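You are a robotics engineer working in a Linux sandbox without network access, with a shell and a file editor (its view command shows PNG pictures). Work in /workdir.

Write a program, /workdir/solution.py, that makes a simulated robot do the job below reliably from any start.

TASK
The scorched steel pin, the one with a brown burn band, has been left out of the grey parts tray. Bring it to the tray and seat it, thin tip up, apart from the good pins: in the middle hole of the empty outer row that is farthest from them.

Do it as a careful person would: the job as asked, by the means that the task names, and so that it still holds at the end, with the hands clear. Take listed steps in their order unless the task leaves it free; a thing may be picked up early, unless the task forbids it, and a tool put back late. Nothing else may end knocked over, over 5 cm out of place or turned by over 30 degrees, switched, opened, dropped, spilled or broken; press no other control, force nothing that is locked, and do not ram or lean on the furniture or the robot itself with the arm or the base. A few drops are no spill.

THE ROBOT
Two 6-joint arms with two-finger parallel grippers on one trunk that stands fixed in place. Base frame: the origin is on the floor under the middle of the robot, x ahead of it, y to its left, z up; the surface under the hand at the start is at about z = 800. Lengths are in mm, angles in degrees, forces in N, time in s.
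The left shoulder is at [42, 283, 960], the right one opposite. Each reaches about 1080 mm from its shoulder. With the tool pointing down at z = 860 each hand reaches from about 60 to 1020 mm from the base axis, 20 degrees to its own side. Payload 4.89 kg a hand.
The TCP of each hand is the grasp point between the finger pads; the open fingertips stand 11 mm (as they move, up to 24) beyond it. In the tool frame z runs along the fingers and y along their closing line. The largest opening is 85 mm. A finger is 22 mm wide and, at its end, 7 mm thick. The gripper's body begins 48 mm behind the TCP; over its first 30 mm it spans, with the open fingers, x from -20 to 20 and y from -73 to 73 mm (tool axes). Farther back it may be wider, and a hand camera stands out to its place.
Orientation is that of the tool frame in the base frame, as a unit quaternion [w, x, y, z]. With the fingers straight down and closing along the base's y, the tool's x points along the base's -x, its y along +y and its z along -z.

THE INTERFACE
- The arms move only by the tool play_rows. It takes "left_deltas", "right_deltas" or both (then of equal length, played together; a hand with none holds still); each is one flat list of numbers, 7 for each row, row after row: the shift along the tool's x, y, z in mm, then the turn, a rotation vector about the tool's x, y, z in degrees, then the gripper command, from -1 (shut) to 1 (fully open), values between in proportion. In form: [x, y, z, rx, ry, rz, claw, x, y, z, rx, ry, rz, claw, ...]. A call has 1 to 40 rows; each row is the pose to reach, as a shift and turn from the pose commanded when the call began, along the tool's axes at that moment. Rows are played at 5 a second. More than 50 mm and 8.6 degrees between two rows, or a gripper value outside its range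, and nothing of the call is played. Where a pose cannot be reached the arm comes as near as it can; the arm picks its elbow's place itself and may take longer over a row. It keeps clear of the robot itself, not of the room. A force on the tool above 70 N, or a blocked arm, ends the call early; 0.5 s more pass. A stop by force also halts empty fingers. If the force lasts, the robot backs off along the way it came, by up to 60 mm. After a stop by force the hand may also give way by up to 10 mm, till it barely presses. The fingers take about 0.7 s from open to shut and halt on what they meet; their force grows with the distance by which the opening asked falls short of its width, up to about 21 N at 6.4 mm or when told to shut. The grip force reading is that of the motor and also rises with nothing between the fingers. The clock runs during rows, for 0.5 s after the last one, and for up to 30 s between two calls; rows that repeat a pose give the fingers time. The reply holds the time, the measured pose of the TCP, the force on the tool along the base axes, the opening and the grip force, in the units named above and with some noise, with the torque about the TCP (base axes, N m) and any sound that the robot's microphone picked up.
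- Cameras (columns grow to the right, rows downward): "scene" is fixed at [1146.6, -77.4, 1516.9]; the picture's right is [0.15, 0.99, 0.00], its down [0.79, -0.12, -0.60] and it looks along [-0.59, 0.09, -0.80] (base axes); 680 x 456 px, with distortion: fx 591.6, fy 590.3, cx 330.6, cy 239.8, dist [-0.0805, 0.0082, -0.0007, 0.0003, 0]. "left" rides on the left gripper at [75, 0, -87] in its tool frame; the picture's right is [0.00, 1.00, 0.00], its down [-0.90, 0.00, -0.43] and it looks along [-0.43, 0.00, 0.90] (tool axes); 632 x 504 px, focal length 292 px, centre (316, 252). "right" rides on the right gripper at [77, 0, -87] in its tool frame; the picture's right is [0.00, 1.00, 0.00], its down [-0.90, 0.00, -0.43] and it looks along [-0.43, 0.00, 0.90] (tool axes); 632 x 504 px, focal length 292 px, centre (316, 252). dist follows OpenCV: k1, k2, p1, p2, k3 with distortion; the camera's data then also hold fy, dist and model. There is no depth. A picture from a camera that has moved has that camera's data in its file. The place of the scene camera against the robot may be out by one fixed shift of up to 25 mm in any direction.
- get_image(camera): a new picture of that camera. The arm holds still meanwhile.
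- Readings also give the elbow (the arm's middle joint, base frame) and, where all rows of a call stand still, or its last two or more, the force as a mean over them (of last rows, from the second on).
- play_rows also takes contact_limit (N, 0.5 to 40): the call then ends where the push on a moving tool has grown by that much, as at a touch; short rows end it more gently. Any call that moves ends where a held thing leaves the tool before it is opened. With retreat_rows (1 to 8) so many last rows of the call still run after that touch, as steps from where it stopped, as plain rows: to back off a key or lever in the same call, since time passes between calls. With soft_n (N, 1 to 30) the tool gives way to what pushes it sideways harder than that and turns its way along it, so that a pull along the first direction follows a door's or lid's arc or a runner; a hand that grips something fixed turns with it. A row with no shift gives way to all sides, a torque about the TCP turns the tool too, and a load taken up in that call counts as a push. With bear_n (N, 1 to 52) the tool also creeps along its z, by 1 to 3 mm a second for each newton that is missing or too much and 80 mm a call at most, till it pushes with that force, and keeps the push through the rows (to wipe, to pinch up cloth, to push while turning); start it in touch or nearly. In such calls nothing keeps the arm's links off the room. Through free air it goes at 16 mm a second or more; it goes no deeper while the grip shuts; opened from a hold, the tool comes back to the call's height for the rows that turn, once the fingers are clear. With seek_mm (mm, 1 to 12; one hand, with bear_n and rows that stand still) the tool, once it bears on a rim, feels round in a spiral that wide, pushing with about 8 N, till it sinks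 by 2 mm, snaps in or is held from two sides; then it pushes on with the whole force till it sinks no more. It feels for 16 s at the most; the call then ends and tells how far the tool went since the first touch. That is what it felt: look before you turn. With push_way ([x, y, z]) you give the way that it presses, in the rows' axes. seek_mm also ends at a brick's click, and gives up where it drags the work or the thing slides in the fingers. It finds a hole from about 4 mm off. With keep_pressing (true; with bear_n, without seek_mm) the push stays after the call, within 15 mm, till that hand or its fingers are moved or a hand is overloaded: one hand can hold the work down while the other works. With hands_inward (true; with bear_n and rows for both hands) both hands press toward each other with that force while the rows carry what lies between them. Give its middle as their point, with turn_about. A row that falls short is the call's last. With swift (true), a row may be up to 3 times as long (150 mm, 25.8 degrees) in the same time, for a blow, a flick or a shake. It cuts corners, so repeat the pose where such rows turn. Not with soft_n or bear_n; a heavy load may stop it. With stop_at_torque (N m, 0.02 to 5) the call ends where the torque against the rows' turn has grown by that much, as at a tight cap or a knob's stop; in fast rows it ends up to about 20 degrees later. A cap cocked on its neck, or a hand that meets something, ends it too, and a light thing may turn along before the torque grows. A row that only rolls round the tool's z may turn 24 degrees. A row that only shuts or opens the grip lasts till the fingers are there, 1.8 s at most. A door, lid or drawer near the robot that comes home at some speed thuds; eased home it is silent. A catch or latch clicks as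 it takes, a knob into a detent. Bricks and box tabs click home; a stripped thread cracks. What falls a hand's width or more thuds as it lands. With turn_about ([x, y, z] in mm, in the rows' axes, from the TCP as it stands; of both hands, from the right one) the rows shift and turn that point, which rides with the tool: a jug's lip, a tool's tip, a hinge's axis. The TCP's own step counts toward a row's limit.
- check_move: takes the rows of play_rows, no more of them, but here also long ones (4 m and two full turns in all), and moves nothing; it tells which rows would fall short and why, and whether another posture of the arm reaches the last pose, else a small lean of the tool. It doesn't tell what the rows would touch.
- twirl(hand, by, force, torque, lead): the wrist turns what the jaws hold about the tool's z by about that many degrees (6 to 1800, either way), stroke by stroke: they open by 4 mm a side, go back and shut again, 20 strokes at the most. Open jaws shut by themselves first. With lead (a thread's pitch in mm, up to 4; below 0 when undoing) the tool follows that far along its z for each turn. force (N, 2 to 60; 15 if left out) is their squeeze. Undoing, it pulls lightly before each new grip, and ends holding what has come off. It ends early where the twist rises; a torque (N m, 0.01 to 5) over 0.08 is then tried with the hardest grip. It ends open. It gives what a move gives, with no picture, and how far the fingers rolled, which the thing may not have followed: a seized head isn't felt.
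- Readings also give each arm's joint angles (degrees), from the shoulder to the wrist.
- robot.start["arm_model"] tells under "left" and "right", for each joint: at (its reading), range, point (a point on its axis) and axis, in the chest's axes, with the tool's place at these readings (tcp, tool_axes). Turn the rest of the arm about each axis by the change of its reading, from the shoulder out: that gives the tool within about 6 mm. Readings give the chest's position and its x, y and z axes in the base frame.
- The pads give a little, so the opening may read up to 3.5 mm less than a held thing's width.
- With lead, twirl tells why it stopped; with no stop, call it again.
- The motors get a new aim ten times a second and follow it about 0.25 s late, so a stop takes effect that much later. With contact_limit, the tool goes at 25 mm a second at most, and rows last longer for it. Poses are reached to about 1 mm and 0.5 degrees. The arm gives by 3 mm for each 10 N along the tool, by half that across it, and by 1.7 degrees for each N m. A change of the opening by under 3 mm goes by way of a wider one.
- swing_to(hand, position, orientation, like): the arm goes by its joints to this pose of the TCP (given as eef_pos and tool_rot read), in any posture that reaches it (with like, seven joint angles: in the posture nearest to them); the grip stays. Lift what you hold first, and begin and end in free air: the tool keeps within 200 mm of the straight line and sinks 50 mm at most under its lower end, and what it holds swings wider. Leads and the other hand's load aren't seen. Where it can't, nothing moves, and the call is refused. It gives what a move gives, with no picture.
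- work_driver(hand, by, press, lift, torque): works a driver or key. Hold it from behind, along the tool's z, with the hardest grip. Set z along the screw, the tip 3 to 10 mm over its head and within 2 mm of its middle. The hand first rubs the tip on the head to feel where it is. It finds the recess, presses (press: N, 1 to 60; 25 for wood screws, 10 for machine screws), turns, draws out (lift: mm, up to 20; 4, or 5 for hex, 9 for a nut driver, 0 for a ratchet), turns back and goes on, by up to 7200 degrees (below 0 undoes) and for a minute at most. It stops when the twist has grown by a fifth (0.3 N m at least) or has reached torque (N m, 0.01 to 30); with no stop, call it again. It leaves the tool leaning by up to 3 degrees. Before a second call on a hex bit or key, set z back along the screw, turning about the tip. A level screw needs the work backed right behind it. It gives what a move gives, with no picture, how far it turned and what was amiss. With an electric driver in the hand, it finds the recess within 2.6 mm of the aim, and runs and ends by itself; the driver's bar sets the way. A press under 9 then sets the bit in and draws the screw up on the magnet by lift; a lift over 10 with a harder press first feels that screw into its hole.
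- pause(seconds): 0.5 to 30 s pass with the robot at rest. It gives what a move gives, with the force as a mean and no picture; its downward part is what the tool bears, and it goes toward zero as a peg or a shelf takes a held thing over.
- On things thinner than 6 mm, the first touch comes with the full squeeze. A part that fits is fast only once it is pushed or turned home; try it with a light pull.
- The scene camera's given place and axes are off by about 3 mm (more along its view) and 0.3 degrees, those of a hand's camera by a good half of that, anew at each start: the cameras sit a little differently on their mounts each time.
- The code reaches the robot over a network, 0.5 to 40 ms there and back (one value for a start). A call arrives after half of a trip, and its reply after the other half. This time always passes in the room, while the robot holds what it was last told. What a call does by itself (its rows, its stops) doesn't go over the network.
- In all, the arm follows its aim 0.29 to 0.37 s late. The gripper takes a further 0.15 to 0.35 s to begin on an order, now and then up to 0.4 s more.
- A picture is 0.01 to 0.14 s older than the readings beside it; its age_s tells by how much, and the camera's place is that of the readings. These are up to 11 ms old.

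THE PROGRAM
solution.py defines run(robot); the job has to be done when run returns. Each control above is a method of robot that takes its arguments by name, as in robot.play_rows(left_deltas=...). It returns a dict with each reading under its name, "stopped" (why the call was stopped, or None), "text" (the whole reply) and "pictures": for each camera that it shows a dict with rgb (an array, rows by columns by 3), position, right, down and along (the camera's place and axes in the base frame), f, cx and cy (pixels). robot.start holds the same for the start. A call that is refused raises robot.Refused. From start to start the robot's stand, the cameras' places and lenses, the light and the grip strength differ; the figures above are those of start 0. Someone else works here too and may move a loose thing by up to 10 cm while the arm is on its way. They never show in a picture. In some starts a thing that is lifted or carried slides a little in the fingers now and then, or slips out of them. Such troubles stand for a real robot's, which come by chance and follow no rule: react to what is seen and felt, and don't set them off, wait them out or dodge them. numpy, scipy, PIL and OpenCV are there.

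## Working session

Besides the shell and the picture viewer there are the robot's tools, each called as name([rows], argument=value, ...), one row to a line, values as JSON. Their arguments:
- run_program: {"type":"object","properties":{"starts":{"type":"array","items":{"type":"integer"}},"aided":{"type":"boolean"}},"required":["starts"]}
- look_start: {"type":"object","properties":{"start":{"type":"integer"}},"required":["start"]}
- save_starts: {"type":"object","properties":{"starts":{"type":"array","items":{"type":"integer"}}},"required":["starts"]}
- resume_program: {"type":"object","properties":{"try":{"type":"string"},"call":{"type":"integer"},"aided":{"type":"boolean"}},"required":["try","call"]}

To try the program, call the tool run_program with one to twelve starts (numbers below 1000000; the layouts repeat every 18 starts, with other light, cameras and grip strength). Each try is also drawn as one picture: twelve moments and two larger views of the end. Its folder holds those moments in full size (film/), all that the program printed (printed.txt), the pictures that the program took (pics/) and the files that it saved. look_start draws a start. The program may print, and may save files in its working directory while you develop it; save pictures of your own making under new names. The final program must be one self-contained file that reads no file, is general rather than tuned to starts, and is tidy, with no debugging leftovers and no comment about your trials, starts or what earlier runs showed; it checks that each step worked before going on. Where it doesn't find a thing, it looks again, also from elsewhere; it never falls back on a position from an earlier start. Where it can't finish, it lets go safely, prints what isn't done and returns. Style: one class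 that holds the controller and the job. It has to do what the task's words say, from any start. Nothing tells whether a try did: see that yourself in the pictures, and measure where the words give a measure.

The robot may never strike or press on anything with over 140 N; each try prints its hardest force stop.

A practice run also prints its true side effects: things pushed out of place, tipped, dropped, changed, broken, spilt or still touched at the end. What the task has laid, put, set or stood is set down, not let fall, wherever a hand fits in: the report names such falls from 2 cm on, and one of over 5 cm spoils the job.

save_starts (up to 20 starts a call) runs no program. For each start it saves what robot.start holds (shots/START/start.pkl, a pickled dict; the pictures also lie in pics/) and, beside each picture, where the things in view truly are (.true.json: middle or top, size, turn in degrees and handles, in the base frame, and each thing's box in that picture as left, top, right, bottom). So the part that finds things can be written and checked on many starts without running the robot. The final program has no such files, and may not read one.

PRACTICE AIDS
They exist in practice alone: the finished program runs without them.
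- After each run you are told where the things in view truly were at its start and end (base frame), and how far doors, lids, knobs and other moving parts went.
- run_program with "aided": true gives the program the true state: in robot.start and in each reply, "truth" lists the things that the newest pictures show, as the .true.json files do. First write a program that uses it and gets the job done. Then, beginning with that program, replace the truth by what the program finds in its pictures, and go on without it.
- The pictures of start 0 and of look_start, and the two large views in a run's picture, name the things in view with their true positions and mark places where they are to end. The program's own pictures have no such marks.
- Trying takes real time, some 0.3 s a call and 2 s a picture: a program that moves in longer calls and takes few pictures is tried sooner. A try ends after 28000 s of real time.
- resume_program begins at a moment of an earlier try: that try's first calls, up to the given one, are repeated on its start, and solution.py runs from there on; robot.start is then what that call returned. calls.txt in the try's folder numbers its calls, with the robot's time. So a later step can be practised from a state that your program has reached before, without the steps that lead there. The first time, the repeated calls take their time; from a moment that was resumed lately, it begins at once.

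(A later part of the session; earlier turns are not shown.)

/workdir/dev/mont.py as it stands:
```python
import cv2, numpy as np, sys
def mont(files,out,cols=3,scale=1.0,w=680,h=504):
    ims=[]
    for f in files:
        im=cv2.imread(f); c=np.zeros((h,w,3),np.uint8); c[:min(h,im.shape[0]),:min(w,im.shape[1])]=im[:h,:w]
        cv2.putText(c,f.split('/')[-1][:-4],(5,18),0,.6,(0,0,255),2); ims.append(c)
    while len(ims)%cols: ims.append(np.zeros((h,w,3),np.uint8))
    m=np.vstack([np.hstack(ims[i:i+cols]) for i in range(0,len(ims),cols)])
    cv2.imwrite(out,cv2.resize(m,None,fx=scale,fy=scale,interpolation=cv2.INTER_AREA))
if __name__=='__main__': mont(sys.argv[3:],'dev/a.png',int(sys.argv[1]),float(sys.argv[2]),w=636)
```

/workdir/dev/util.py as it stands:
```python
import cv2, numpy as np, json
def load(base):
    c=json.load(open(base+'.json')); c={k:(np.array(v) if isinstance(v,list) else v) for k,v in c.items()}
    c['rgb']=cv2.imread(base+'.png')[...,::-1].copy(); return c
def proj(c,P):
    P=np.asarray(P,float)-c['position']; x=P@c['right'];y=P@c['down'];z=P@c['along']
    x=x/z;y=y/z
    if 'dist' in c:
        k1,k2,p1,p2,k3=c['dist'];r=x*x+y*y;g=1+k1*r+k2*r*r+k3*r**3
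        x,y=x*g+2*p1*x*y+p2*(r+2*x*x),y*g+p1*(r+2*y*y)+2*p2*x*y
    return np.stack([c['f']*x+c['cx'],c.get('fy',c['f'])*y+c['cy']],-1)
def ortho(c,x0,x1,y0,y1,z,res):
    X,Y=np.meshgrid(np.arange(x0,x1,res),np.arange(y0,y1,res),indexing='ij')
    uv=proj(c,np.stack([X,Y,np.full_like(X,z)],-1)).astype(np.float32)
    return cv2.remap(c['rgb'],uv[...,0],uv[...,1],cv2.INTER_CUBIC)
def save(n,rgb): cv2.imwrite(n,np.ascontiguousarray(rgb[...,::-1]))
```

```bash
cd /workdir && sed -n 820,1200p solution_clean.py
```

```text
        rows, columns = np.nonzero((image >= cv2.dilate(image, np.ones((size, size)))) & (image > least))
        best = np.argsort(-image[rows, columns])[:most]
        return np.column_stack([columns[best], rows[best]]).astype(float)

    # ---------------------------------------------------------------- seeing the pin

    @staticmethod
    def facing(view, foot, axis):
        """Across the pin: the way to the camera, the way sideways, and the camera's distance from the axis."""
        away = view.place - foot
        away = away - axis * np.sum(away * axis, axis=-1, keepdims=True)
        toward = unit(away)
        return toward, np.cross(axis, toward), np.linalg.norm(away, axis=-1)

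    def pin_likeness(self, view, foot, axis):
        """For each pose, how clearly a black tip, a brown band and an even steel body show there (1: clearly)."""
        toward, side, _ = self.facing(view, foot, axis)

        def patch(image, along, out=5, across=(-3, 0, 3)):
            spots = np.array([(s, out, y) for s in along for y in across], float)
            points = foot[:, None] + spots @ np.stack([axis, toward, side], axis=1)
            return self.sample(image, self.project(view, points)).reshape(len(foot), len(along), -1)

        def strips(*where):
            return patch(*where).mean(axis=2)

        tip, shoulder, band, body = (53, 57, 61), (44.5,), (31.5, 35, 38.5), (17, 21, 25)
        dark, brown = strips(view.tone, tip, 0, (0,)), strips(view.brown, band)
        cues = np.array([
            (strips(view.tone, tip, 0, (-4.5, 4.5)) - dark).mean(axis=1) / 1.6 + 0.5,
            (strips(view.tone, body).min(axis=1) - dark.max(axis=1)) / 0.6,
            (brown.mean(axis=1) - strips(view.brown, body).max(axis=1)) / 0.22,
            (brown - strips(view.brown, band, 0, (-9, 9))).mean(axis=1) / 0.25,
            (brown - strips(view.brown, shoulder, 4, (-1.5, 0, 1.5))).mean(axis=1) / 0.25])
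        uneven = np.abs(np.diff(patch(view.tone, (5, 11, 17, 24)), axis=1)).mean(axis=(1, 2))
        uneven = np.where(axis[:, 2] > 0.5, 0.12, np.minimum(uneven, 0.25))
        return 0.8 * np.minimum(cues.min(axis=0), 1.0) + 0.2 * np.minimum(cues, 2.5).mean(axis=0) - 2.0 * uneven

    def pin_edges(self, view, foot, axis):
        """For each pose, points on the pin's outlines, with outward steps of one pixel and their kinds."""
        toward, side, distance = self.facing(view, foot, axis)
        end_on = np.sum((view.place - foot) * axis, axis=-1)
        points, tangents, outward, kinds = [], [], [], []

        def radial(angle):
            return np.cos(angle)[..., None] * toward + np.sin(angle)[..., None] * side

        for radius, places, kind in ((TIP_RADIUS, (53, 56, 59, 62), "tip"), (BAND_RADIUS, (33, 38), "band"),
                                     (PIN_RADIUS, (4, 11, 18), "steel")):
            for sign in (-1, 1):
                out = radial(sign * np.arccos(np.minimum(radius / distance, 1.0)))
                for along in places:
                    points.append(foot + along * axis + radius * out)
                    tangents.append(axis)
                    outward.append(out)
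                    kinds.append(kind)
        for along, radius, way, far, kind in (
                (TIP_TO, TIP_RADIUS, 1, end_on > PIN_LENGTH, "tip"), (TIP_FROM, TIP_RADIUS, -1, False, "tip"),
                (BAND_TO, PIN_RADIUS, 1, False, "band"), (BAND_FROM, PIN_RADIUS, -1, False, "band"),
                (FOOT_BEVEL, PIN_RADIUS, -1, end_on < 0, "steel")):
            for angle in np.radians([-40, -20, 0, 20, 40]):
                out = radial(angle + np.pi * np.broadcast_to(far, distance.shape))
                points.append(foot + along * axis + radius * out)
                tangents.append(np.cross(axis, out))
                outward.append(way * axis)
                kinds.append(kind)
        points, tangents, outward = (np.stack(part, axis=1) for part in (points, tangents, outward))
        normals = unit(np.cross(tangents, points - view.place))
        normals *= np.where(np.sum(normals * outward, axis=-1, keepdims=True) < 0, -1, 1)
        pixel = np.linalg.norm(self.project(view, points + normals) - self.project(view, points), axis=-1)
        return points, normals / np.maximum(pixel, 0.1)[..., None], np.array(kinds)

    def edge_contrast(self, view, inner, outer, kinds, level=None):
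        """Contrast from inner to outer pixels (last index: edge point), positive if it suits the edge's kind."""
        light_in, light_out = self.sample(view.light, inner), self.sample(view.light, outer)
        rise = (light_out - light_in) / (20.0 + ((light_in + light_out) / 2 if level is None else level))
        browner = self.sample(view.brown, inner) - self.sample(view.brown, outer)
        return np.where(kinds == "tip", rise, np.where(kinds == "band", 2.0 * browner, 1.5 * np.abs(rise)))

    def outline_match(self, view, foot, axis, reach=1.5):
        """For each pose, the share of the pin's outlines that the picture bears out."""
        points, steps, kinds = self.pin_edges(view, foot, axis)
        inner, outer = (self.project(view, points + sign * reach * steps) for sign in (-1, 1))
        return np.tanh(self.edge_contrast(view, inner, outer, kinds) / 0.4).mean(axis=1)

    def fit_pin(self, view, pin, side, shift_play, turn_play, start=None):
        """Fit the pin to the picture's edges. Its plays (axis, side, third direction) say how far it may be off."""
        frame = np.array([pin.axis, side, np.cross(pin.axis, side)])
        play = np.concatenate([shift_play, np.radians(turn_play)])
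        middle = band_of(pin)
        foot, axis = (start or pin).foot, (start or pin).axis
        change = np.concatenate([frame @ (foot + BAND_MIDDLE * axis - middle), frame[1:] @ np.cross(pin.axis, axis)])
        for reach in (4.0, 3.0, 2.0, 2.0, 1.5, 1.5):
            points, steps, kinds = self.pin_edges(view, foot[None], axis[None])
            points, steps = points[0], steps[0]
            offsets = np.arange(-reach, reach + 0.01, 0.25)
            probes = points + offsets[:, None, None] * steps
            level = self.sample(view.light, self.project(view, probes)).mean(axis=0)
            contrast = self.edge_contrast(view, self.project(view, probes - steps),
                                          self.project(view, probes + steps), kinds, level)
            strength = np.maximum(contrast.max(axis=0), 1e-6)
            crest = np.maximum(contrast - 0.8 * strength, 0) + 1e-12
            miss = offsets @ crest / crest.sum(axis=0)
            weight = np.tanh(strength / 0.3) / np.sqrt(1 + (2.0 * miss / reach) ** 2)
            slope = steps / np.maximum(np.sum(steps * steps, axis=1, keepdims=True), 1e-9)
            lever = points - foot - BAND_MIDDLE * axis
            jacobian = np.hstack([slope @ frame.T, np.cross(lever, slope) @ frame[1:].T])
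            change += np.linalg.lstsq(np.vstack([jacobian * weight[:, None], np.diag(1 / play)]),
                                      np.concatenate([miss * weight, -change / play]), rcond=None)[0]
            axis = Rotation.from_rotvec(change[3:] @ frame[1:]).apply(pin.axis)
            foot = middle + change[:3] @ frame - BAND_MIDDLE * axis
        return SimpleNamespace(foot=foot, axis=axis, match=self.outline_match(view, foot[None], axis[None])[0])

    def spot_pin(self, view, expected=None):
        """The scorched pin, lying or standing on the bench or the tray, or None."""
        guesses = [guess for poses in self.possible_poses(view) for guess in self.likely_poses(view, *poses)]
        best, best_score = None, 0.85
        for guess in guesses + ([expected] if expected else []):
            pin = self.refit_pin(view, self.best_pose_near(view, guess))
            likeness = self.pin_likeness(view, pin.foot[None], pin.axis[None])[0]
            cocked = np.linalg.norm(pin.axis[:2]) if pin.standing else 0.0
            score = pin.match + 0.5 * likeness - 0.3 * cocked
            if likeness > 0.3 and score > best_score:
                best, best_score = pin, score
        return best

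    def possible_poses(self, view):
        """Feet and axes that put the band on one of the picture's brown spots, for each way that the pin can rest."""
        blobs = np.vstack([
            self.peaks(cv2.GaussianBlur(view.brown, (0, 0), size) - cv2.GaussianBlur(view.brown, (0, 0), 3 * size),
                       4 * size + 1, 0.04, most) for size, most in ((2, 30), (5, 25), (9, 10))])
        blobs = blobs[self.in_sight(view, blobs)]
        if not len(blobs):
            return
        for z in [self.bench_z] + ([self.tray.origin[2]] if self.tray else []):
            for axes in (heading(np.arange(0, 360, 5.0)), UP[None]):
                bands = self.on_level(view, blobs, z + max(BAND_MIDDLE * axes[0, 2], PIN_RADIUS))
                bands += 0.8 * PIN_RADIUS * axes[0, 2] * unit((bands - view.place) * [1, 1, 0])
                keep = in_work_area(bands)
                if self.tray is not None:
                    outside = box_distance(self.plate(), bands)
                    keep &= outside < 5 if z > self.bench_z else outside > -15
                bands = (bands[keep, None] + grid_of((-2.5, 0, 2.5), (-2.5, 0, 2.5), [0])).reshape(-1, 1, 3)
                yield (bands - BAND_MIDDLE * axes).reshape(-1, 3), np.tile(axes, (len(bands), 1))
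        if self.tray is not None:
            empty_cells = grid_of(range(self.tray.first_filled_row), np.arange(COLUMNS) - COLUMNS // 2)
            holes = self.hole_at(self.tray, empty_cells) - 2 * CHAMFER * UP
            bands = self.on_level(view, blobs, self.tray.origin[2] + BAND_MIDDLE - HOLE_DEPTH / 2)
            holes = holes[np.linalg.norm((holes[:, None] - bands)[..., :2], axis=2).min(axis=1) < 20]
            for sunk, most in ((HOLE_DEPTH, 0.07), (10.0, 0.28), (5.0, 0.42)):
                leans = np.arange(-most, most + 0.01, 0.07)
                axes = unit(grid_of(leans, leans, [1.0]))
                feet = holes[:, None] - (sunk - 2 * CHAMFER) * axes
                yield feet.reshape(-1, 3), np.tile(axes, (len(holes), 1))

    def likely_poses(self, view, feet, axes, most=4, least=0.0):
        """The few of these poses that suit the picture best."""
        likeness = self.pin_likeness(view, feet, axes) if len(feet) else np.zeros(0)
        likely = np.argsort(-likeness)[:min(np.sum(likeness > least), 60)]
        if not len(likely):
            return []
        scores = self.outline_match(view, feet[likely], axes[likely], 2.5) + 0.5 * likeness[likely]
        return [SimpleNamespace(foot=feet[index], axis=axes[index], standing=axes[index, 2] > 0.5)
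                for index in likely[np.argsort(-scores)[:most]]]

    def best_pose_near(self, view, pin):
        """The pose within a few mm and degrees of the expected one that suits the picture best."""
        shifts = grid_of(np.arange(-6, 6.1, 1.5), np.arange(-6, 6.1, 1.5), [0])[:, None]
        axes = np.array([rotation(turn * UP) @ pin.axis for turn in (-4, 0, 4)])
        feet = (band_of(pin) + shifts - BAND_MIDDLE * axes).reshape(-1, 3)
        return self.likely_poses(view, feet, np.tile(axes, (len(shifts), 1)), 1, -np.inf)[0]

    def refit_pin(self, view, pin):
        """Fit a pin that lies or stands at a known height."""
        if pin.standing:
            fitted = self.fit_pin(view, pin, unit(np.cross(heading(90.0), pin.axis)), (0.5, 4, 4), (1.0, 1.0))
        else:
            fitted = self.fit_pin(view, pin, np.cross(UP, pin.axis), (5, 5, 0.1), (0.2, 10))
        fitted.standing = pin.standing
        return fitted

    def fit_held_pin(self, view, expected, closing):
        """The pin between the pads, allowing for its having slid or swung there."""
        across = np.cross(expected.axis, closing)
        grid = grid_of(np.arange(-12, 12.1, 2), np.arange(-6, 6.1, 0.75), np.arange(-16, 16.1, 2), (-1.2, 0, 1.2))
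        slide, shift, swing, aside = np.hsplit(grid, 4)
        axes = np.cos(np.radians(swing)) * expected.axis + np.sin(np.radians(swing)) * across
        feet = (expected.foot + (BAND_MIDDLE + slide) * expected.axis + shift * across + aside * closing
                - BAND_MIDDLE * axes)
        score = self.outline_match(view, feet, axes, 2.0) - 0.004 * np.linalg.norm(grid, axis=1)
        best = np.argmax(score)
        start = SimpleNamespace(foot=feet[best], axis=axes[best])
        return self.fit_pin(view, expected, closing, (2.5, 2, 2.5), (4, 0.3), start)

    # ---------------------------------------------------------------- seeing the tray and the rack

    def dark_discs(self, view, z):
        """Middles of the round dark openings that show on the level z."""
        step = 0.8
        low, high = np.maximum(WORK_AREA[0], view.place[:2] - 420), np.minimum(WORK_AREA[1], view.place[:2] + 420)
        x, y = np.meshgrid(np.arange(low[0], high[0], step), np.arange(low[1], high[1], step), indexing="ij")
        points = np.stack([x, y, np.full_like(x, z)], axis=-1)
        pixels = self.project(view, points)
        tone = self.sample(view.tone, pixels)
        core = cv2.GaussianBlur(tone, (0, 0), 2.2 / step)
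        smooth = cv2.GaussianBlur(tone, (0, 0), 1.2 / step)
        ring = np.array([np.roll(smooth, np.round(way[:2] * 10.0 / step).astype(int), axis=(0, 1))
                         for way in heading(np.arange(0, 360, 45.0))])
        contrast = np.where(self.in_sight(view, pixels), (ring.min(axis=0) + ring.mean(axis=0)) / 2 - core, 0)
        contrast[ring.min(axis=0) - core < 0.15] = 0
        found = self.peaks(contrast.astype(np.float32), 15, 0.35, 300).astype(int)
        middles = points[found[:, 1], found[:, 0]]
        if not len(middles):
            return middles
        ways, radii = heading(np.arange(0, 360, 15.0)), np.arange(2.0, 9.5, 0.25)
        for _ in range(2):
            pixels = self.project(view, middles[:, None, None] + ways[:, None] * radii[:, None])
            light = self.sample(view.light, pixels)
            dark = np.median(light[..., :6], axis=(1, 2))[:, None, None]
            lit = np.percentile(light[..., -4:], 30, axis=(1, 2))[:, None, None]
            rims = radii[0] + 0.25 * np.cumprod(light < dark + 0.35 * (lit - dark), axis=2).sum(axis=2)
            middles = middles + 2 * rims @ ways / len(ways)
        whole = self.in_sight(view, pixels[:, :, -8]).all(axis=1)
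        return middles[whole & (rims.std(axis=1) < 1.3) & (np.abs(rims.mean(axis=1) - 6.2) < 1.6)]

    @staticmethod
    def hole_at(tray, cells):
        """Middles of the holes' mouths; a cell is (row from the goal's row, column from the middle)."""
        return tray.origin + (np.asarray(cells) * PITCHES) @ level_axes(tray.yaw)

    def fit_lattice(self, view, discs, tray):
        """Fit the tray's pose to the discs, working outward from its origin. Returns it with the cells seen."""
        pixels, rays = self.project(view, discs), discs - view.place
        cells = np.zeros((0, 2))
        for reach in (50, 90, 150, 250, 400, 400):
            flat = view.place + rays * ((tray.origin[2] - CHAMFER - view.place[2]) / rays[:, 2:])
            local = (flat - tray.origin) @ level_axes(tray.yaw).T
            within = np.linalg.norm(local, axis=1) < reach
            local -= np.angle(np.exp(2j * np.pi * local[within] / PITCHES).sum(axis=0)) * PITCHES / (2 * np.pi)
            nearest = np.round(local / PITCHES)
            near = within & (np.linalg.norm(local - nearest * PITCHES, axis=1) < 4.0)
            if near.sum() < 4:
                continue
            cells = nearest[near]
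            steep = (-unit(rays[near])[:, 2:]) ** 2

            def misses(pose, cells=cells, seen=pixels[near], steep=steep):
                bores = self.hole_at(SimpleNamespace(origin=pose[:3], yaw=pose[3]), cells) - CHAMFER * UP
                return np.append(steep * (self.project(view, bores) - seen), (pose[2] - discs[0, 2] - CHAMFER) / 8)

            pose = least_squares(misses, [*tray.origin, tray.yaw], loss="soft_l1", f_scale=0.4).x
            tray = SimpleNamespace(origin=pose[:3], yaw=pose[3])
        return tray, cells

    def spot_tray(self, view):
        """The tray, with its origin on the goal: the middle hole of the outer row farthest from the good pins."""
        discs = self.dark_discs(view, self.bench_z + TRAY_HEIGHT - CHAMFER)
        gaps = discs[:, None, :2] - discs[None, :, :2]
        lengths = np.linalg.norm(gaps, axis=2)
        steps = gaps[np.abs(lengths - COLUMN_PITCH) < 3.0]
        if len(steps) < 2 * COLUMNS:
            return None
        yaw = np.degrees(np.angle(np.sum((steps[:, 0] + 1j * steps[:, 1]) ** 2))) / 2 + 90.0
        seed = discs[np.argmax((lengths < 70).sum(axis=1))]
        tray, cells = self.fit_lattice(view, discs, SimpleNamespace(origin=seed + CHAMFER * UP, yaw=yaw))
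        if len(cells) < COLUMNS:
            return None
        grid = np.stack(np.meshgrid(np.arange(-ROWS, ROWS + 1), np.arange(-COLUMNS, COLUMNS + 1), indexing="ij"), -1)
        holes = self.hole_at(tray, grid)
        evidence = self.hole_evidence(view, holes)
        round_ones = (cells[:, :1] == grid[:, 0, 0]).sum(axis=0)
        rows = np.flatnonzero(((evidence > 0.5).sum(axis=1) >= COLUMNS - 4) & (round_ones >= 2))
        if len(rows) < 2:
            return None
        windows = np.convolve(evidence[rows].sum(axis=0), np.ones(COLUMNS), "valid")
        first = np.argmax(windows)
        if windows[first] - np.delete(windows, first).max() < 1.5:
            return None
        span = slice(first, first + COLUMNS)
        filled = self.holds_pin(view, holes[:, span].reshape(-1, 3)).reshape(-1, COLUMNS).sum(axis=1)
        if filled.max() < 3:
            return None
        inward = 1 if np.argmax(filled) > rows.mean() else -1
        row = rows[0] if inward > 0 else rows[-1]
        if not 0 < row < len(grid) - 1 or evidence[row - inward, span].sum() > -3 or filled[row] > 2:
            return None
        return SimpleNamespace(origin=holes[row, first + COLUMNS // 2], yaw=(tray.yaw + 90.0 * (1 - inward)) % 360,
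                               first_filled_row=min(np.abs(np.flatnonzero(filled >= 3) - row).min(), ROWS - 3))

    def hole_evidence(self, view, holes):
        """Per place, from 1 (a hole shows) to -1 (a plain surface shows); 0 where it is out of sight."""
        ways = heading(np.arange(0, 360, 45.0))
        bores = holes[..., None, :] - 0.5 * CHAMFER * UP
        ring = self.project(view, bores + 10.0 * ways)
        contrast = (np.percentile(self.sample(view.tone, ring), 10, axis=-1)
                    - self.sample(view.tone, self.project(view, bores + 2.0 * ways)).mean(axis=-1))
        return np.clip(contrast / 0.15 - 1.5, -1, 1) * self.in_sight(view, ring).all(axis=-1)

    def holds_pin(self, view, holes):
        """Whether a pin's black tip shows above each hole."""
        tips = holes[:, None] + (np.array([53.0, 57.0, 61.0]) - HOLE_DEPTH)[:, None] * UP
        side = self.facing(view, holes, UP)[1][:, None]
        pixels = [self.project(view, tips + offset * side) for offset in (0.0, -4.5, 4.5)]
        tip, left, right = (self.sample(view.tone, spots) for spots in pixels)
        return ((np.minimum(left, right) - tip).min(axis=1) > 0.4) & self.in_sight(view, pixels[0]).all(axis=1)

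    def update_tray(self, view):
        """Refine the tray's pose from a close view. Returns whether its holes still show where they belong."""
        discs = self.dark_discs(view, self.tray.origin[2] - CHAMFER)
        tray, cells = self.fit_lattice(view, discs, self.tray)
        if len(cells) < max(COLUMNS, 0.6 * len(discs)) or np.linalg.norm(tray.origin - self.tray.origin) > 12:
            return False
        if np.sum((cells[:, 0] < 0) | (np.abs(cells[:, 1]) > COLUMNS // 2)) > 1:
            return False
        rim = [(0, column) for column in range(-6, 7)] + [(row, end) for row in (1, 2) for end in (-6, 6)]
        evidence = self.hole_evidence(view, self.hole_at(tray, rim))
        if np.sum(evidence[:COLUMNS] > 0) < 3 or np.sum(evidence[[0, *range(COLUMNS - 1, COLUMNS + 4)]] < -0.5) > 1:
            return False
        self.tray.origin, self.tray.yaw = tray.origin, tray.yaw
        return True

    def update_rack(self, view):
        """Where most of the blue rack shows from above, fit its box so that the rays through its outline graze it."""
        bluish = (view.brown < 0.4 * np.median(view.brown) - 0.15).astype(np.uint8)
        blue = cv2.morphologyEx(bluish, cv2.MORPH_OPEN, np.ones((3, 3), np.uint8))
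        for outline in cv2.findContours(blue, cv2.RETR_EXTERNAL, cv2.CHAIN_APPROX_NONE)[0]:
            pixels = outline[::3, 0].astype(float)
            pixels = pixels[self.in_sight(view, pixels)]
            inside = cv2.drawContours(np.zeros_like(blue), [outline], 0, 1, cv2.FILLED) > 0
            if len(pixels) < 30 or np.median(view.brown[inside]) > -0.4:
                continue
            rays = np.stack([self.on_level(view, pixels, self.bench_z + z) for z in np.linspace(0, RACK_HEIGHT, 12)])
            middle = rays.mean(axis=(0, 1))
            if not in_work_area(middle) or unit(view.place - middle)[2] < 0.6:
                continue

            def box(pose):
                return SimpleNamespace(middle=np.append(pose[:2], 0.0), yaw=pose[2], half=RACK_HALF,
                                       top=self.bench_z + RACK_HEIGHT)

            fits = [least_squares(lambda pose, rays=rays: box_distance(box(pose), rays).min(axis=0),
                                  [*middle[:2], yaw], loss="soft_l1") for yaw in (0.0, 45.0, 90.0, 135.0)]
            best = min(fits, key=lambda fit: fit.cost)
            spans = [np.ptp(points @ level_axes(best.x[2]).T, axis=0) for points in (rays[0], rays[-1])]
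            if np.median(np.abs(best.fun)) < 2.0 and np.all(np.min(spans, axis=0) > 1.6 * RACK_HALF):
                self.rack = box(best.x)


def run(robot):
    PinSeater(robot).run()
```

```bash
cd /workdir && cat dev/t_408.py; ls runs | tail -30; ls runs/018_start408 runs/018_start408/pics; cat runs/018_start408/calls.txt | head -80; cat dev/build.py
```

```text
import sys,json,pickle,glob,numpy as np
sys.path[:0]=['dev','.']
import solution_clean as S
from solution_clean import *
from types import SimpleNamespace as NS
from util import load
D=pickle.load(open('shots/408/start.pkl','rb')); P=S.PinSeater(NS(start=D,Refused=KeyError))
print('chest',D['chest position'],D['chest axes'],'rack',P.rack)
c0=D['pictures']['left']; p0,a0=P.pose(); C0=np.array([c0['right'],c0['down'],c0['along']]).T
for run in('018','020'):
  for f in sorted(glob.glob(f'runs/{run}_start408/pics/*_left.png'))[1:]:
    c=load(f[:-4]); C=np.array([c['right'],c['down'],c['along']]).T; a=C@C0.T@a0; p=np.array(c['position'])-a@P.camera_place
    j=P.joints_for(p,a,margin=0); pts=P.forward(j)[2]
    P.update_rack(P.view_of(c,30.))
    print(run,f[-12:-9],p.round(0),'z',a[:,2].round(2),'y',a[:,1].round(2),'wrist1',pts[3].round(0),pts[4].round(0),'rack',P.rack and P.rack.middle.round(0))
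016_start201
016_start204
016_start210
016_start215
016_start216
016_start217
017_start200
017_start201
017_start202
017_start204
017_start207
017_start211
017_start215
017_start217
018_start400
018_start401
018_start402
018_start403
018_start404
018_start405
018_start406
018_start407
018_start408
018_start409
018_start410
018_start411
020_start408
021_start408
022_start408
023_start408
runs/018_start408:
calls.txt
film
film.png
pics
printed.txt
solution.py

runs/018_start408/pics:
000_left.json
000_left.png
000_right.json
000_right.png
000_scene.json
000_scene.png
005_left.json
005_left.png
007_left.json
007_left.png
010_left.json
010_left.png
017_left.json
017_left.png
024_left.json
024_left.png
026_left.json
026_left.png
031_left.json
031_left.png
035_left.json
035_left.png
039_left.json
039_left.png
041_left.json
041_left.png
046_left.json
046_left.png
051_left.json
051_left.png
063_left.json
063_left.png
066_left.json
066_left.png
070_left.json
070_left.png
075_left.json
075_left.png
077_left.json
077_left.png
083_left.json
083_left.png
1 1.6 s play_rows
2 2.9 s play_rows
3 7.2 s play_rows
4 7.3 s get_image
5 11.9 s play_rows
6 12.0 s get_image
7 16.8 s play_rows
8 16.8 s get_image
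9 19.6 s play_rows
10 20.7 s play_rows
11 23.1 s play_rows
12 25.7 s play_rows
13 26.7 s play_rows
14 26.7 s get_image
15 28.2 s play_rows
16 30.4 s play_rows
17 32.1 s play_rows
18 38.0 s play_rows
19 38.0 s get_image
20 41.9 s play_rows
21 41.9 s get_image
22 44.4 s play_rows
23 45.4 s play_rows
24 46.5 s play_rows
25 46.5 s get_image
26 53.8 s play_rows
27 54.9 s play_rows
28 54.9 s get_image
29 61.6 s play_rows
30 62.9 s play_rows
31 62.9 s get_image
32 65.2 s play_rows
33 65.2 s get_image
34 70.8 s play_rows
35 73.2 s play_rows
36 74.5 s play_rows
37 74.5 s get_image
38 76.6 s play_rows
39 77.7 s play_rows
40 78.7 s play_rows
41 78.7 s get_image
42 84.3 s play_rows
43 86.0 s play_rows
44 87.2 s play_rows
45 88.9 s play_rows
46 92.4 s play_rows
47 94.4 s play_rows
48 96.3 s play_rows
49 102.2 s play_rows
50 102.2 s get_image
51 110.0 s play_rows
52 110.0 s get_image
53 113.3 s play_rows
54 115.9 s play_rows
55 115.9 s get_image
56 118.6 s play_rows
57 120.4 s play_rows
58 123.2 s play_rows
59 123.2 s get_image
60 127.0 s play_rows
61 127.0 s get_image
62 134.0 s play_rows
63 136.2 s play_rows
64 138.1 s play_rows
65 139.4 s play_rows
66 139.4 s get_image
67 141.8 s play_rows
import sys,pickle,glob,json,numpy as np
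st={};goal={}
for p in glob.glob('shots/*'):
    s=int(p.split('/')[1]); d=pickle.load(open(p+'/start.pkl','rb')); st[s]=[*d['left_eef_pos'],*d['right_eef_pos']]
    c=[x['centre'] for x in json.load(open(p+'/pics/000_scene.true.json'))['things'] if 'scorched' in x['name']][0]
    goal[s]=[875 if c[0]<820 else 925, -176 if c[1]<120 else -126]
src=open('solution_clean.py').read(); w=open('dev/wrap.py').read()
if len(sys.argv)>1:
    w=w.replace('#SETUP',f"_STARTS={st}\n_GOAL={{k:np.array(v,float) for k,v in {goal}.items()}}\n_SCEN={open(sys.argv[1]).read()}\n"+open('dev/stage.py').read())
open('solution.py','w').write(src+w)
```

```bash
cd /workdir && python3 dev/t_408.py; python3 dev/mont.py 3 1 runs/018_start408/pics/0{24,26,31,35,39,41}_left.png; cat dev/wrap.py
```

```text
chest [0.2, -0.1, 960.2] [[1.0, -0.0002, 0.0], [0.0002, 1.0, 0.0], [0.0, 0.0, 1.0]] rack namespace(middle=array([760.09533419, 269.53656547,   0.        ]), yaw=np.float64(90.27761867554013), half=array([62., 37.]), top=825.0)
018 005 [862. -92. 990.] z [ 0.48 -0.13 -0.87] y [ 0.26  0.97 -0.  ] wrist1 [ 722.   92. 1151.] [ 667.  -23. 1151.] rack [760. 270.   0.]
018 007 [813. 151. 918.] z [ 0.09 -0.   -1.  ] y [-0.  1. -0.] wrist1 [ 716.  294. 1150.] [ 693.  169. 1150.] rack [763. 268.   0.]
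018 010 [786. 149. 869.] z [ 0.49 -0.   -0.87] y [0.01 1.   0.  ] wrist1 [ 608.  292. 1030.] [ 581.  168. 1030.] rack [760. 267.   0.]
018 017 [789. 149. 828.] z [ 0.5   0.01 -0.86] y [-0.01  1.    0.  ] wrist1 [610. 291. 988.] [582. 167. 988.] rack [760. 267.   0.]
018 024 [761. -49. 856.] z [ 0.38 -0.78 -0.5 ] y [-0.9  -0.44  0.01] wrist1 [632. 278. 905.] [603. 155. 905.] rack [760. 267.   0.]
018 026 [ 866. -110.  891.] z [ 0.37 -0.77 -0.51] y [-0.9  -0.44  0.  ] wrist1 [746. 218. 941.] [712.  95. 941.] rack [760. 267.   0.]
018 031 [ 865. -104.  885.] z [ 0.4  -0.82 -0.41] y [-0.9  -0.43  0.  ] wrist1 [747. 232. 901.] [714. 110. 901.] rack [760. 267.   0.]
018 035 [ 865. -105.  887.] z [ 0.4  -0.83 -0.4 ] y [-0.9  -0.43 -0.01] wrist1 [746. 232. 900.] [714. 109. 900.] rack [760. 267.   0.]
018 039 [ 866. -105.  885.] z [ 0.41 -0.83 -0.39] y [-0.9  -0.43 -0.03] wrist1 [747. 232. 894.] [715. 109. 894.] rack [760. 267.   0.]
018 041 [ 864. -105.  883.] z [ 0.4  -0.83 -0.38] y [-0.9  -0.43 -0.01] wrist1 [747. 233. 892.] [714. 110. 892.] rack [760. 267.   0.]
018 046 [ 867. -105.  889.] z [ 0.42 -0.83 -0.36] y [-0.9  -0.44 -0.05] wrist1 [749. 232. 888.] [717. 109. 888.] rack [760. 267.   0.]
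018 051 [ 864. -105.  884.] z [ 0.4  -0.83 -0.39] y [-0.9  -0.44 -0.01] wrist1 [746. 232. 895.] [714. 109. 895.] rack [760. 267.   0.]
018 063 [ 836. -127. 1019.] z [ 0.57 -0.   -0.82] y [-0.  1. -0.] wrist1 [ 691.   26. 1167.] [ 624.  -82. 1167.] rack [760. 267.   0.]
018 066 [856. -78. 902.] z [ 0.5  -0.71 -0.5 ] y [-0.82 -0.57 -0.02] wrist1 [712. 231. 944.] [678. 109. 944.] rack [760. 267.   0.]
018 070 [ 873. -110.  875.] z [ 0.49 -0.7  -0.51] y [-0.82 -0.58  0.01] wrist1 [735. 200. 920.] [697.  79. 920.] rack [760. 267.   0.]
018 075 [758. -47. 855.] z [ 0.37 -0.79 -0.49] y [-0.9  -0.43  0.  ] wrist1 [631. 283. 901.] [602. 159. 901.] rack [760. 267.   0.]
018 077 [ 866. -105.  885.] z [ 0.38 -0.78 -0.5 ] y [-0.9  -0.44  0.01] wrist1 [744. 224. 929.] [710. 102. 929.] rack [760. 267.   0.]
018 083 [848. -70. 904.] z [ 0.38 -0.78 -0.5 ] y [-0.9  -0.43 -0.  ] wrist1 [720. 258. 950.] [691. 135. 950.] rack [760. 267.   0.]
020 005 [862. -92. 991.] z [ 0.48 -0.13 -0.87] y [ 0.26  0.97 -0.  ] wrist1 [ 723.   91. 1152.] [ 667.  -23. 1152.] rack [760. 267.   0.]
020 007 [815. 151. 919.] z [ 0.09 -0.   -1.  ] y [ 0.  1. -0.] wrist1 [ 717.  295. 1150.] [ 695.  170. 1150.] rack [764. 268.   0.]
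020 010 [785. 150. 868.] z [ 0.5   0.   -0.87] y [0. 1. 0.] wrist1 [ 606.  293. 1029.] [ 579.  169. 1029.] rack [764. 268.   0.]
020 016 [788. 149. 827.] z [ 0.5   0.01 -0.87] y [-0.01  1.    0.  ] wrist1 [610. 291. 988.] [582. 167. 988.] rack [764. 268.   0.]
020 025 [759. -49. 858.] z [ 0.38 -0.78 -0.5 ] y [-0.9  -0.44  0.  ] wrist1 [631. 279. 905.] [602. 155. 905.] rack [764. 268.   0.]
020 027 [ 865. -107.  893.] z [ 0.38 -0.77 -0.51] y [-0.9  -0.44 -0.  ] wrist1 [744. 221. 941.] [710.  98. 941.] rack [764. 268.   0.]
020 034 [846. -72. 904.] z [ 0.38 -0.78 -0.5 ] y [-0.9  -0.44  0.01] wrist1 [718. 256. 950.] [689. 133. 950.] rack [764. 268.   0.]


# ---- development logging ----
import time as _time, traceback as _tb
_LOG=[]
def _fmt(x):
    if isinstance(x,SimpleNamespace): return '{'+' '.join(f'{k}={_fmt(v)}' for k,v in vars(x).items() if k not in('axes','level_axes','way') and np.size(v)<5)+'}' if not hasattr(x,'tone') else 'view'
    if isinstance(x,np.ndarray): return str(np.round(x,2 if np.abs(x).max()<=1 else 1).tolist()).replace(' ','') if x.size<5 else 'A'
    if isinstance(x,float): return f'{x:.2f}'
    return str(x)[:60]
def _wrap(name):
    f=getattr(PinSeater,name)
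    def g(self,*a,**k):
        t0=_time.process_time()
        try: r=f(self,*a,**k)
        except Exception as e:
            _LOG.append(f"{self.state['t']} {name} !! {e}"); raise
        x=''
        if name in('measure_held_pin','insert','line_up'): x=_fmt(self.held)+' foot-goal '+_fmt(self.held_pin().foot-self.tray.origin)
        if name in('update_tray','find_tray'): x=_fmt(self.tray)+' rack '+_fmt(self.rack)
        if name=='look': x=f"{a} {k} n={self.robot.n} w={self.state['left_width']} shifts={[_fmt(s) for s in self.picture_shifts[-2:]] if k else ''} "+self.robot.tr
        if name=='play': x=f"n={self.robot.n} rows={len(a[0])} {k} at {self.state['left_eef_pos']} F{self.state['left_wrist_force']} w{self.state['left_width']} q7 {self.state['left_joint angles'][-1]} J{self.state['left_joint angles']} {(self.state['stopped'] or '')[:70]}"
        _LOG.append(f"{self.state['t']} {name} -> {_fmt(r)} {x} [{_time.process_time()-t0:.1f}s]"); return r
    setattr(PinSeater,name,g)
for _n in 'look play spot_pin spot_tray find_tray choose_grip close_in fit_held_pin measure_held_pin update_tray turn_upright line_up insert is_seated lay_down'.split(): _wrap(_n)
class _R:
    def __init__(s,r): s.r=r; s.start=r.start; s.Refused=r.Refused; s.n=0; s.tr=''
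    def play_rows(s,**k): s.n+=1; return s.r.play_rows(**k)
    def get_image(s,**k):
        s.n+=1; r=s.r.get_image(**k)
        s.tr=' '.join(f"TRUE {t['centre']} {t.get('yaw')} {t.get('tilt')}" for t in r.get('truth',[]) if t['name']=='scorched pin'); return r
def _setup(robot): pass
#SETUP
def run(robot):
    r=_R(robot)
    try:
        _setup(r); PinSeater(r).run()
    except Exception: print(_tb.format_exc()); raise
    finally: open('log.txt','w').write('\n'.join(_LOG))
```

View /workdir/dev/a.png

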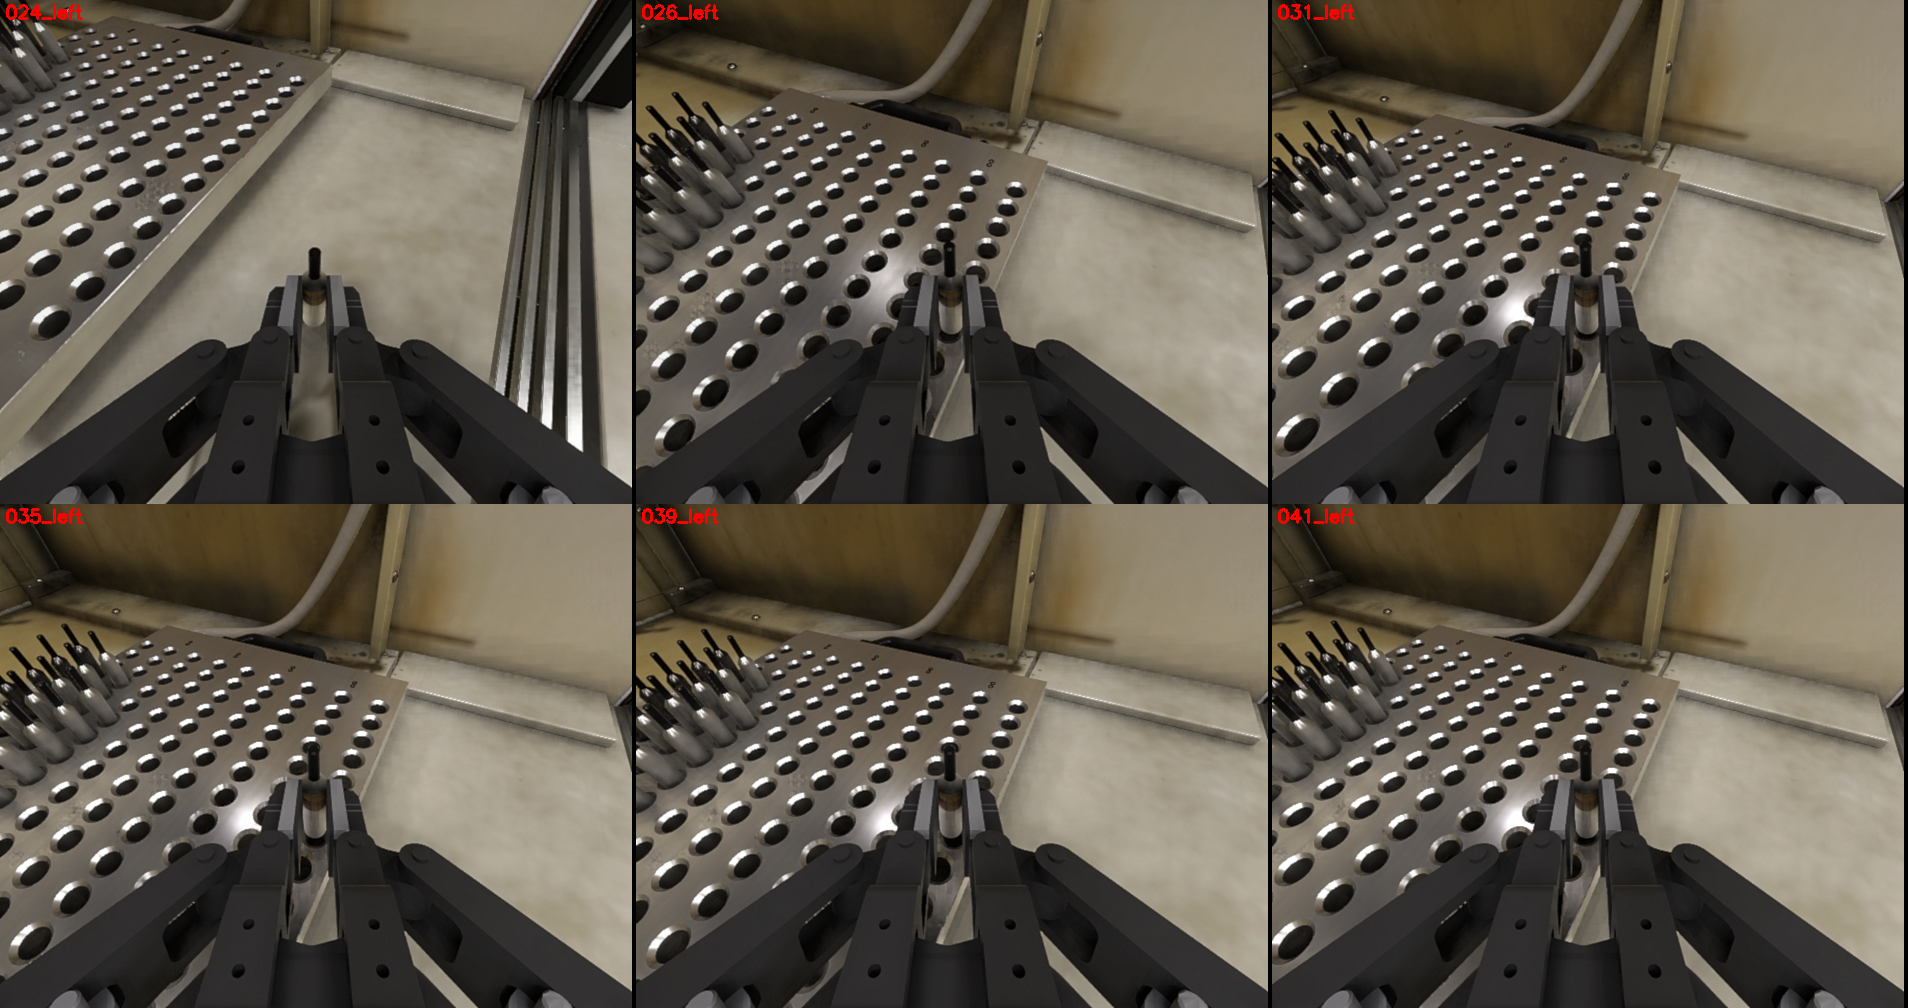

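```bash
cd /workdir && python3 - <<'E'
from PIL import Image,ImageDraw
fs=[f'runs/018_start408/pics/0{n}_left.png' for n in (24,26,31,35,39,75,77)]+[f'runs/020_start408/pics/0{n}_left.png' for n in (25,27)]
W=Image.new('RGB',(len(fs)*210,7*120))
for i,f in enumerate(fs):
    im=Image.open(f).convert('RGB').crop((299,228,329,348)).point(lambda v:int(255*(v/255)**0.6)).resize((210,840),Image.BICUBIC)
    d=ImageDraw.Draw(im); d.text((2,2),f[5:8]+' '+f[-12:-9],fill='red')
    for y in range(0,120,10): d.line([(0,y*7),(12,y*7)],fill='yellow'); d.text((14,y*7),str(228+y),fill='yellow')
    W.paste(im,(i*210,0))
W.save('dev/a.png')
E
```

```text
(no output)
```

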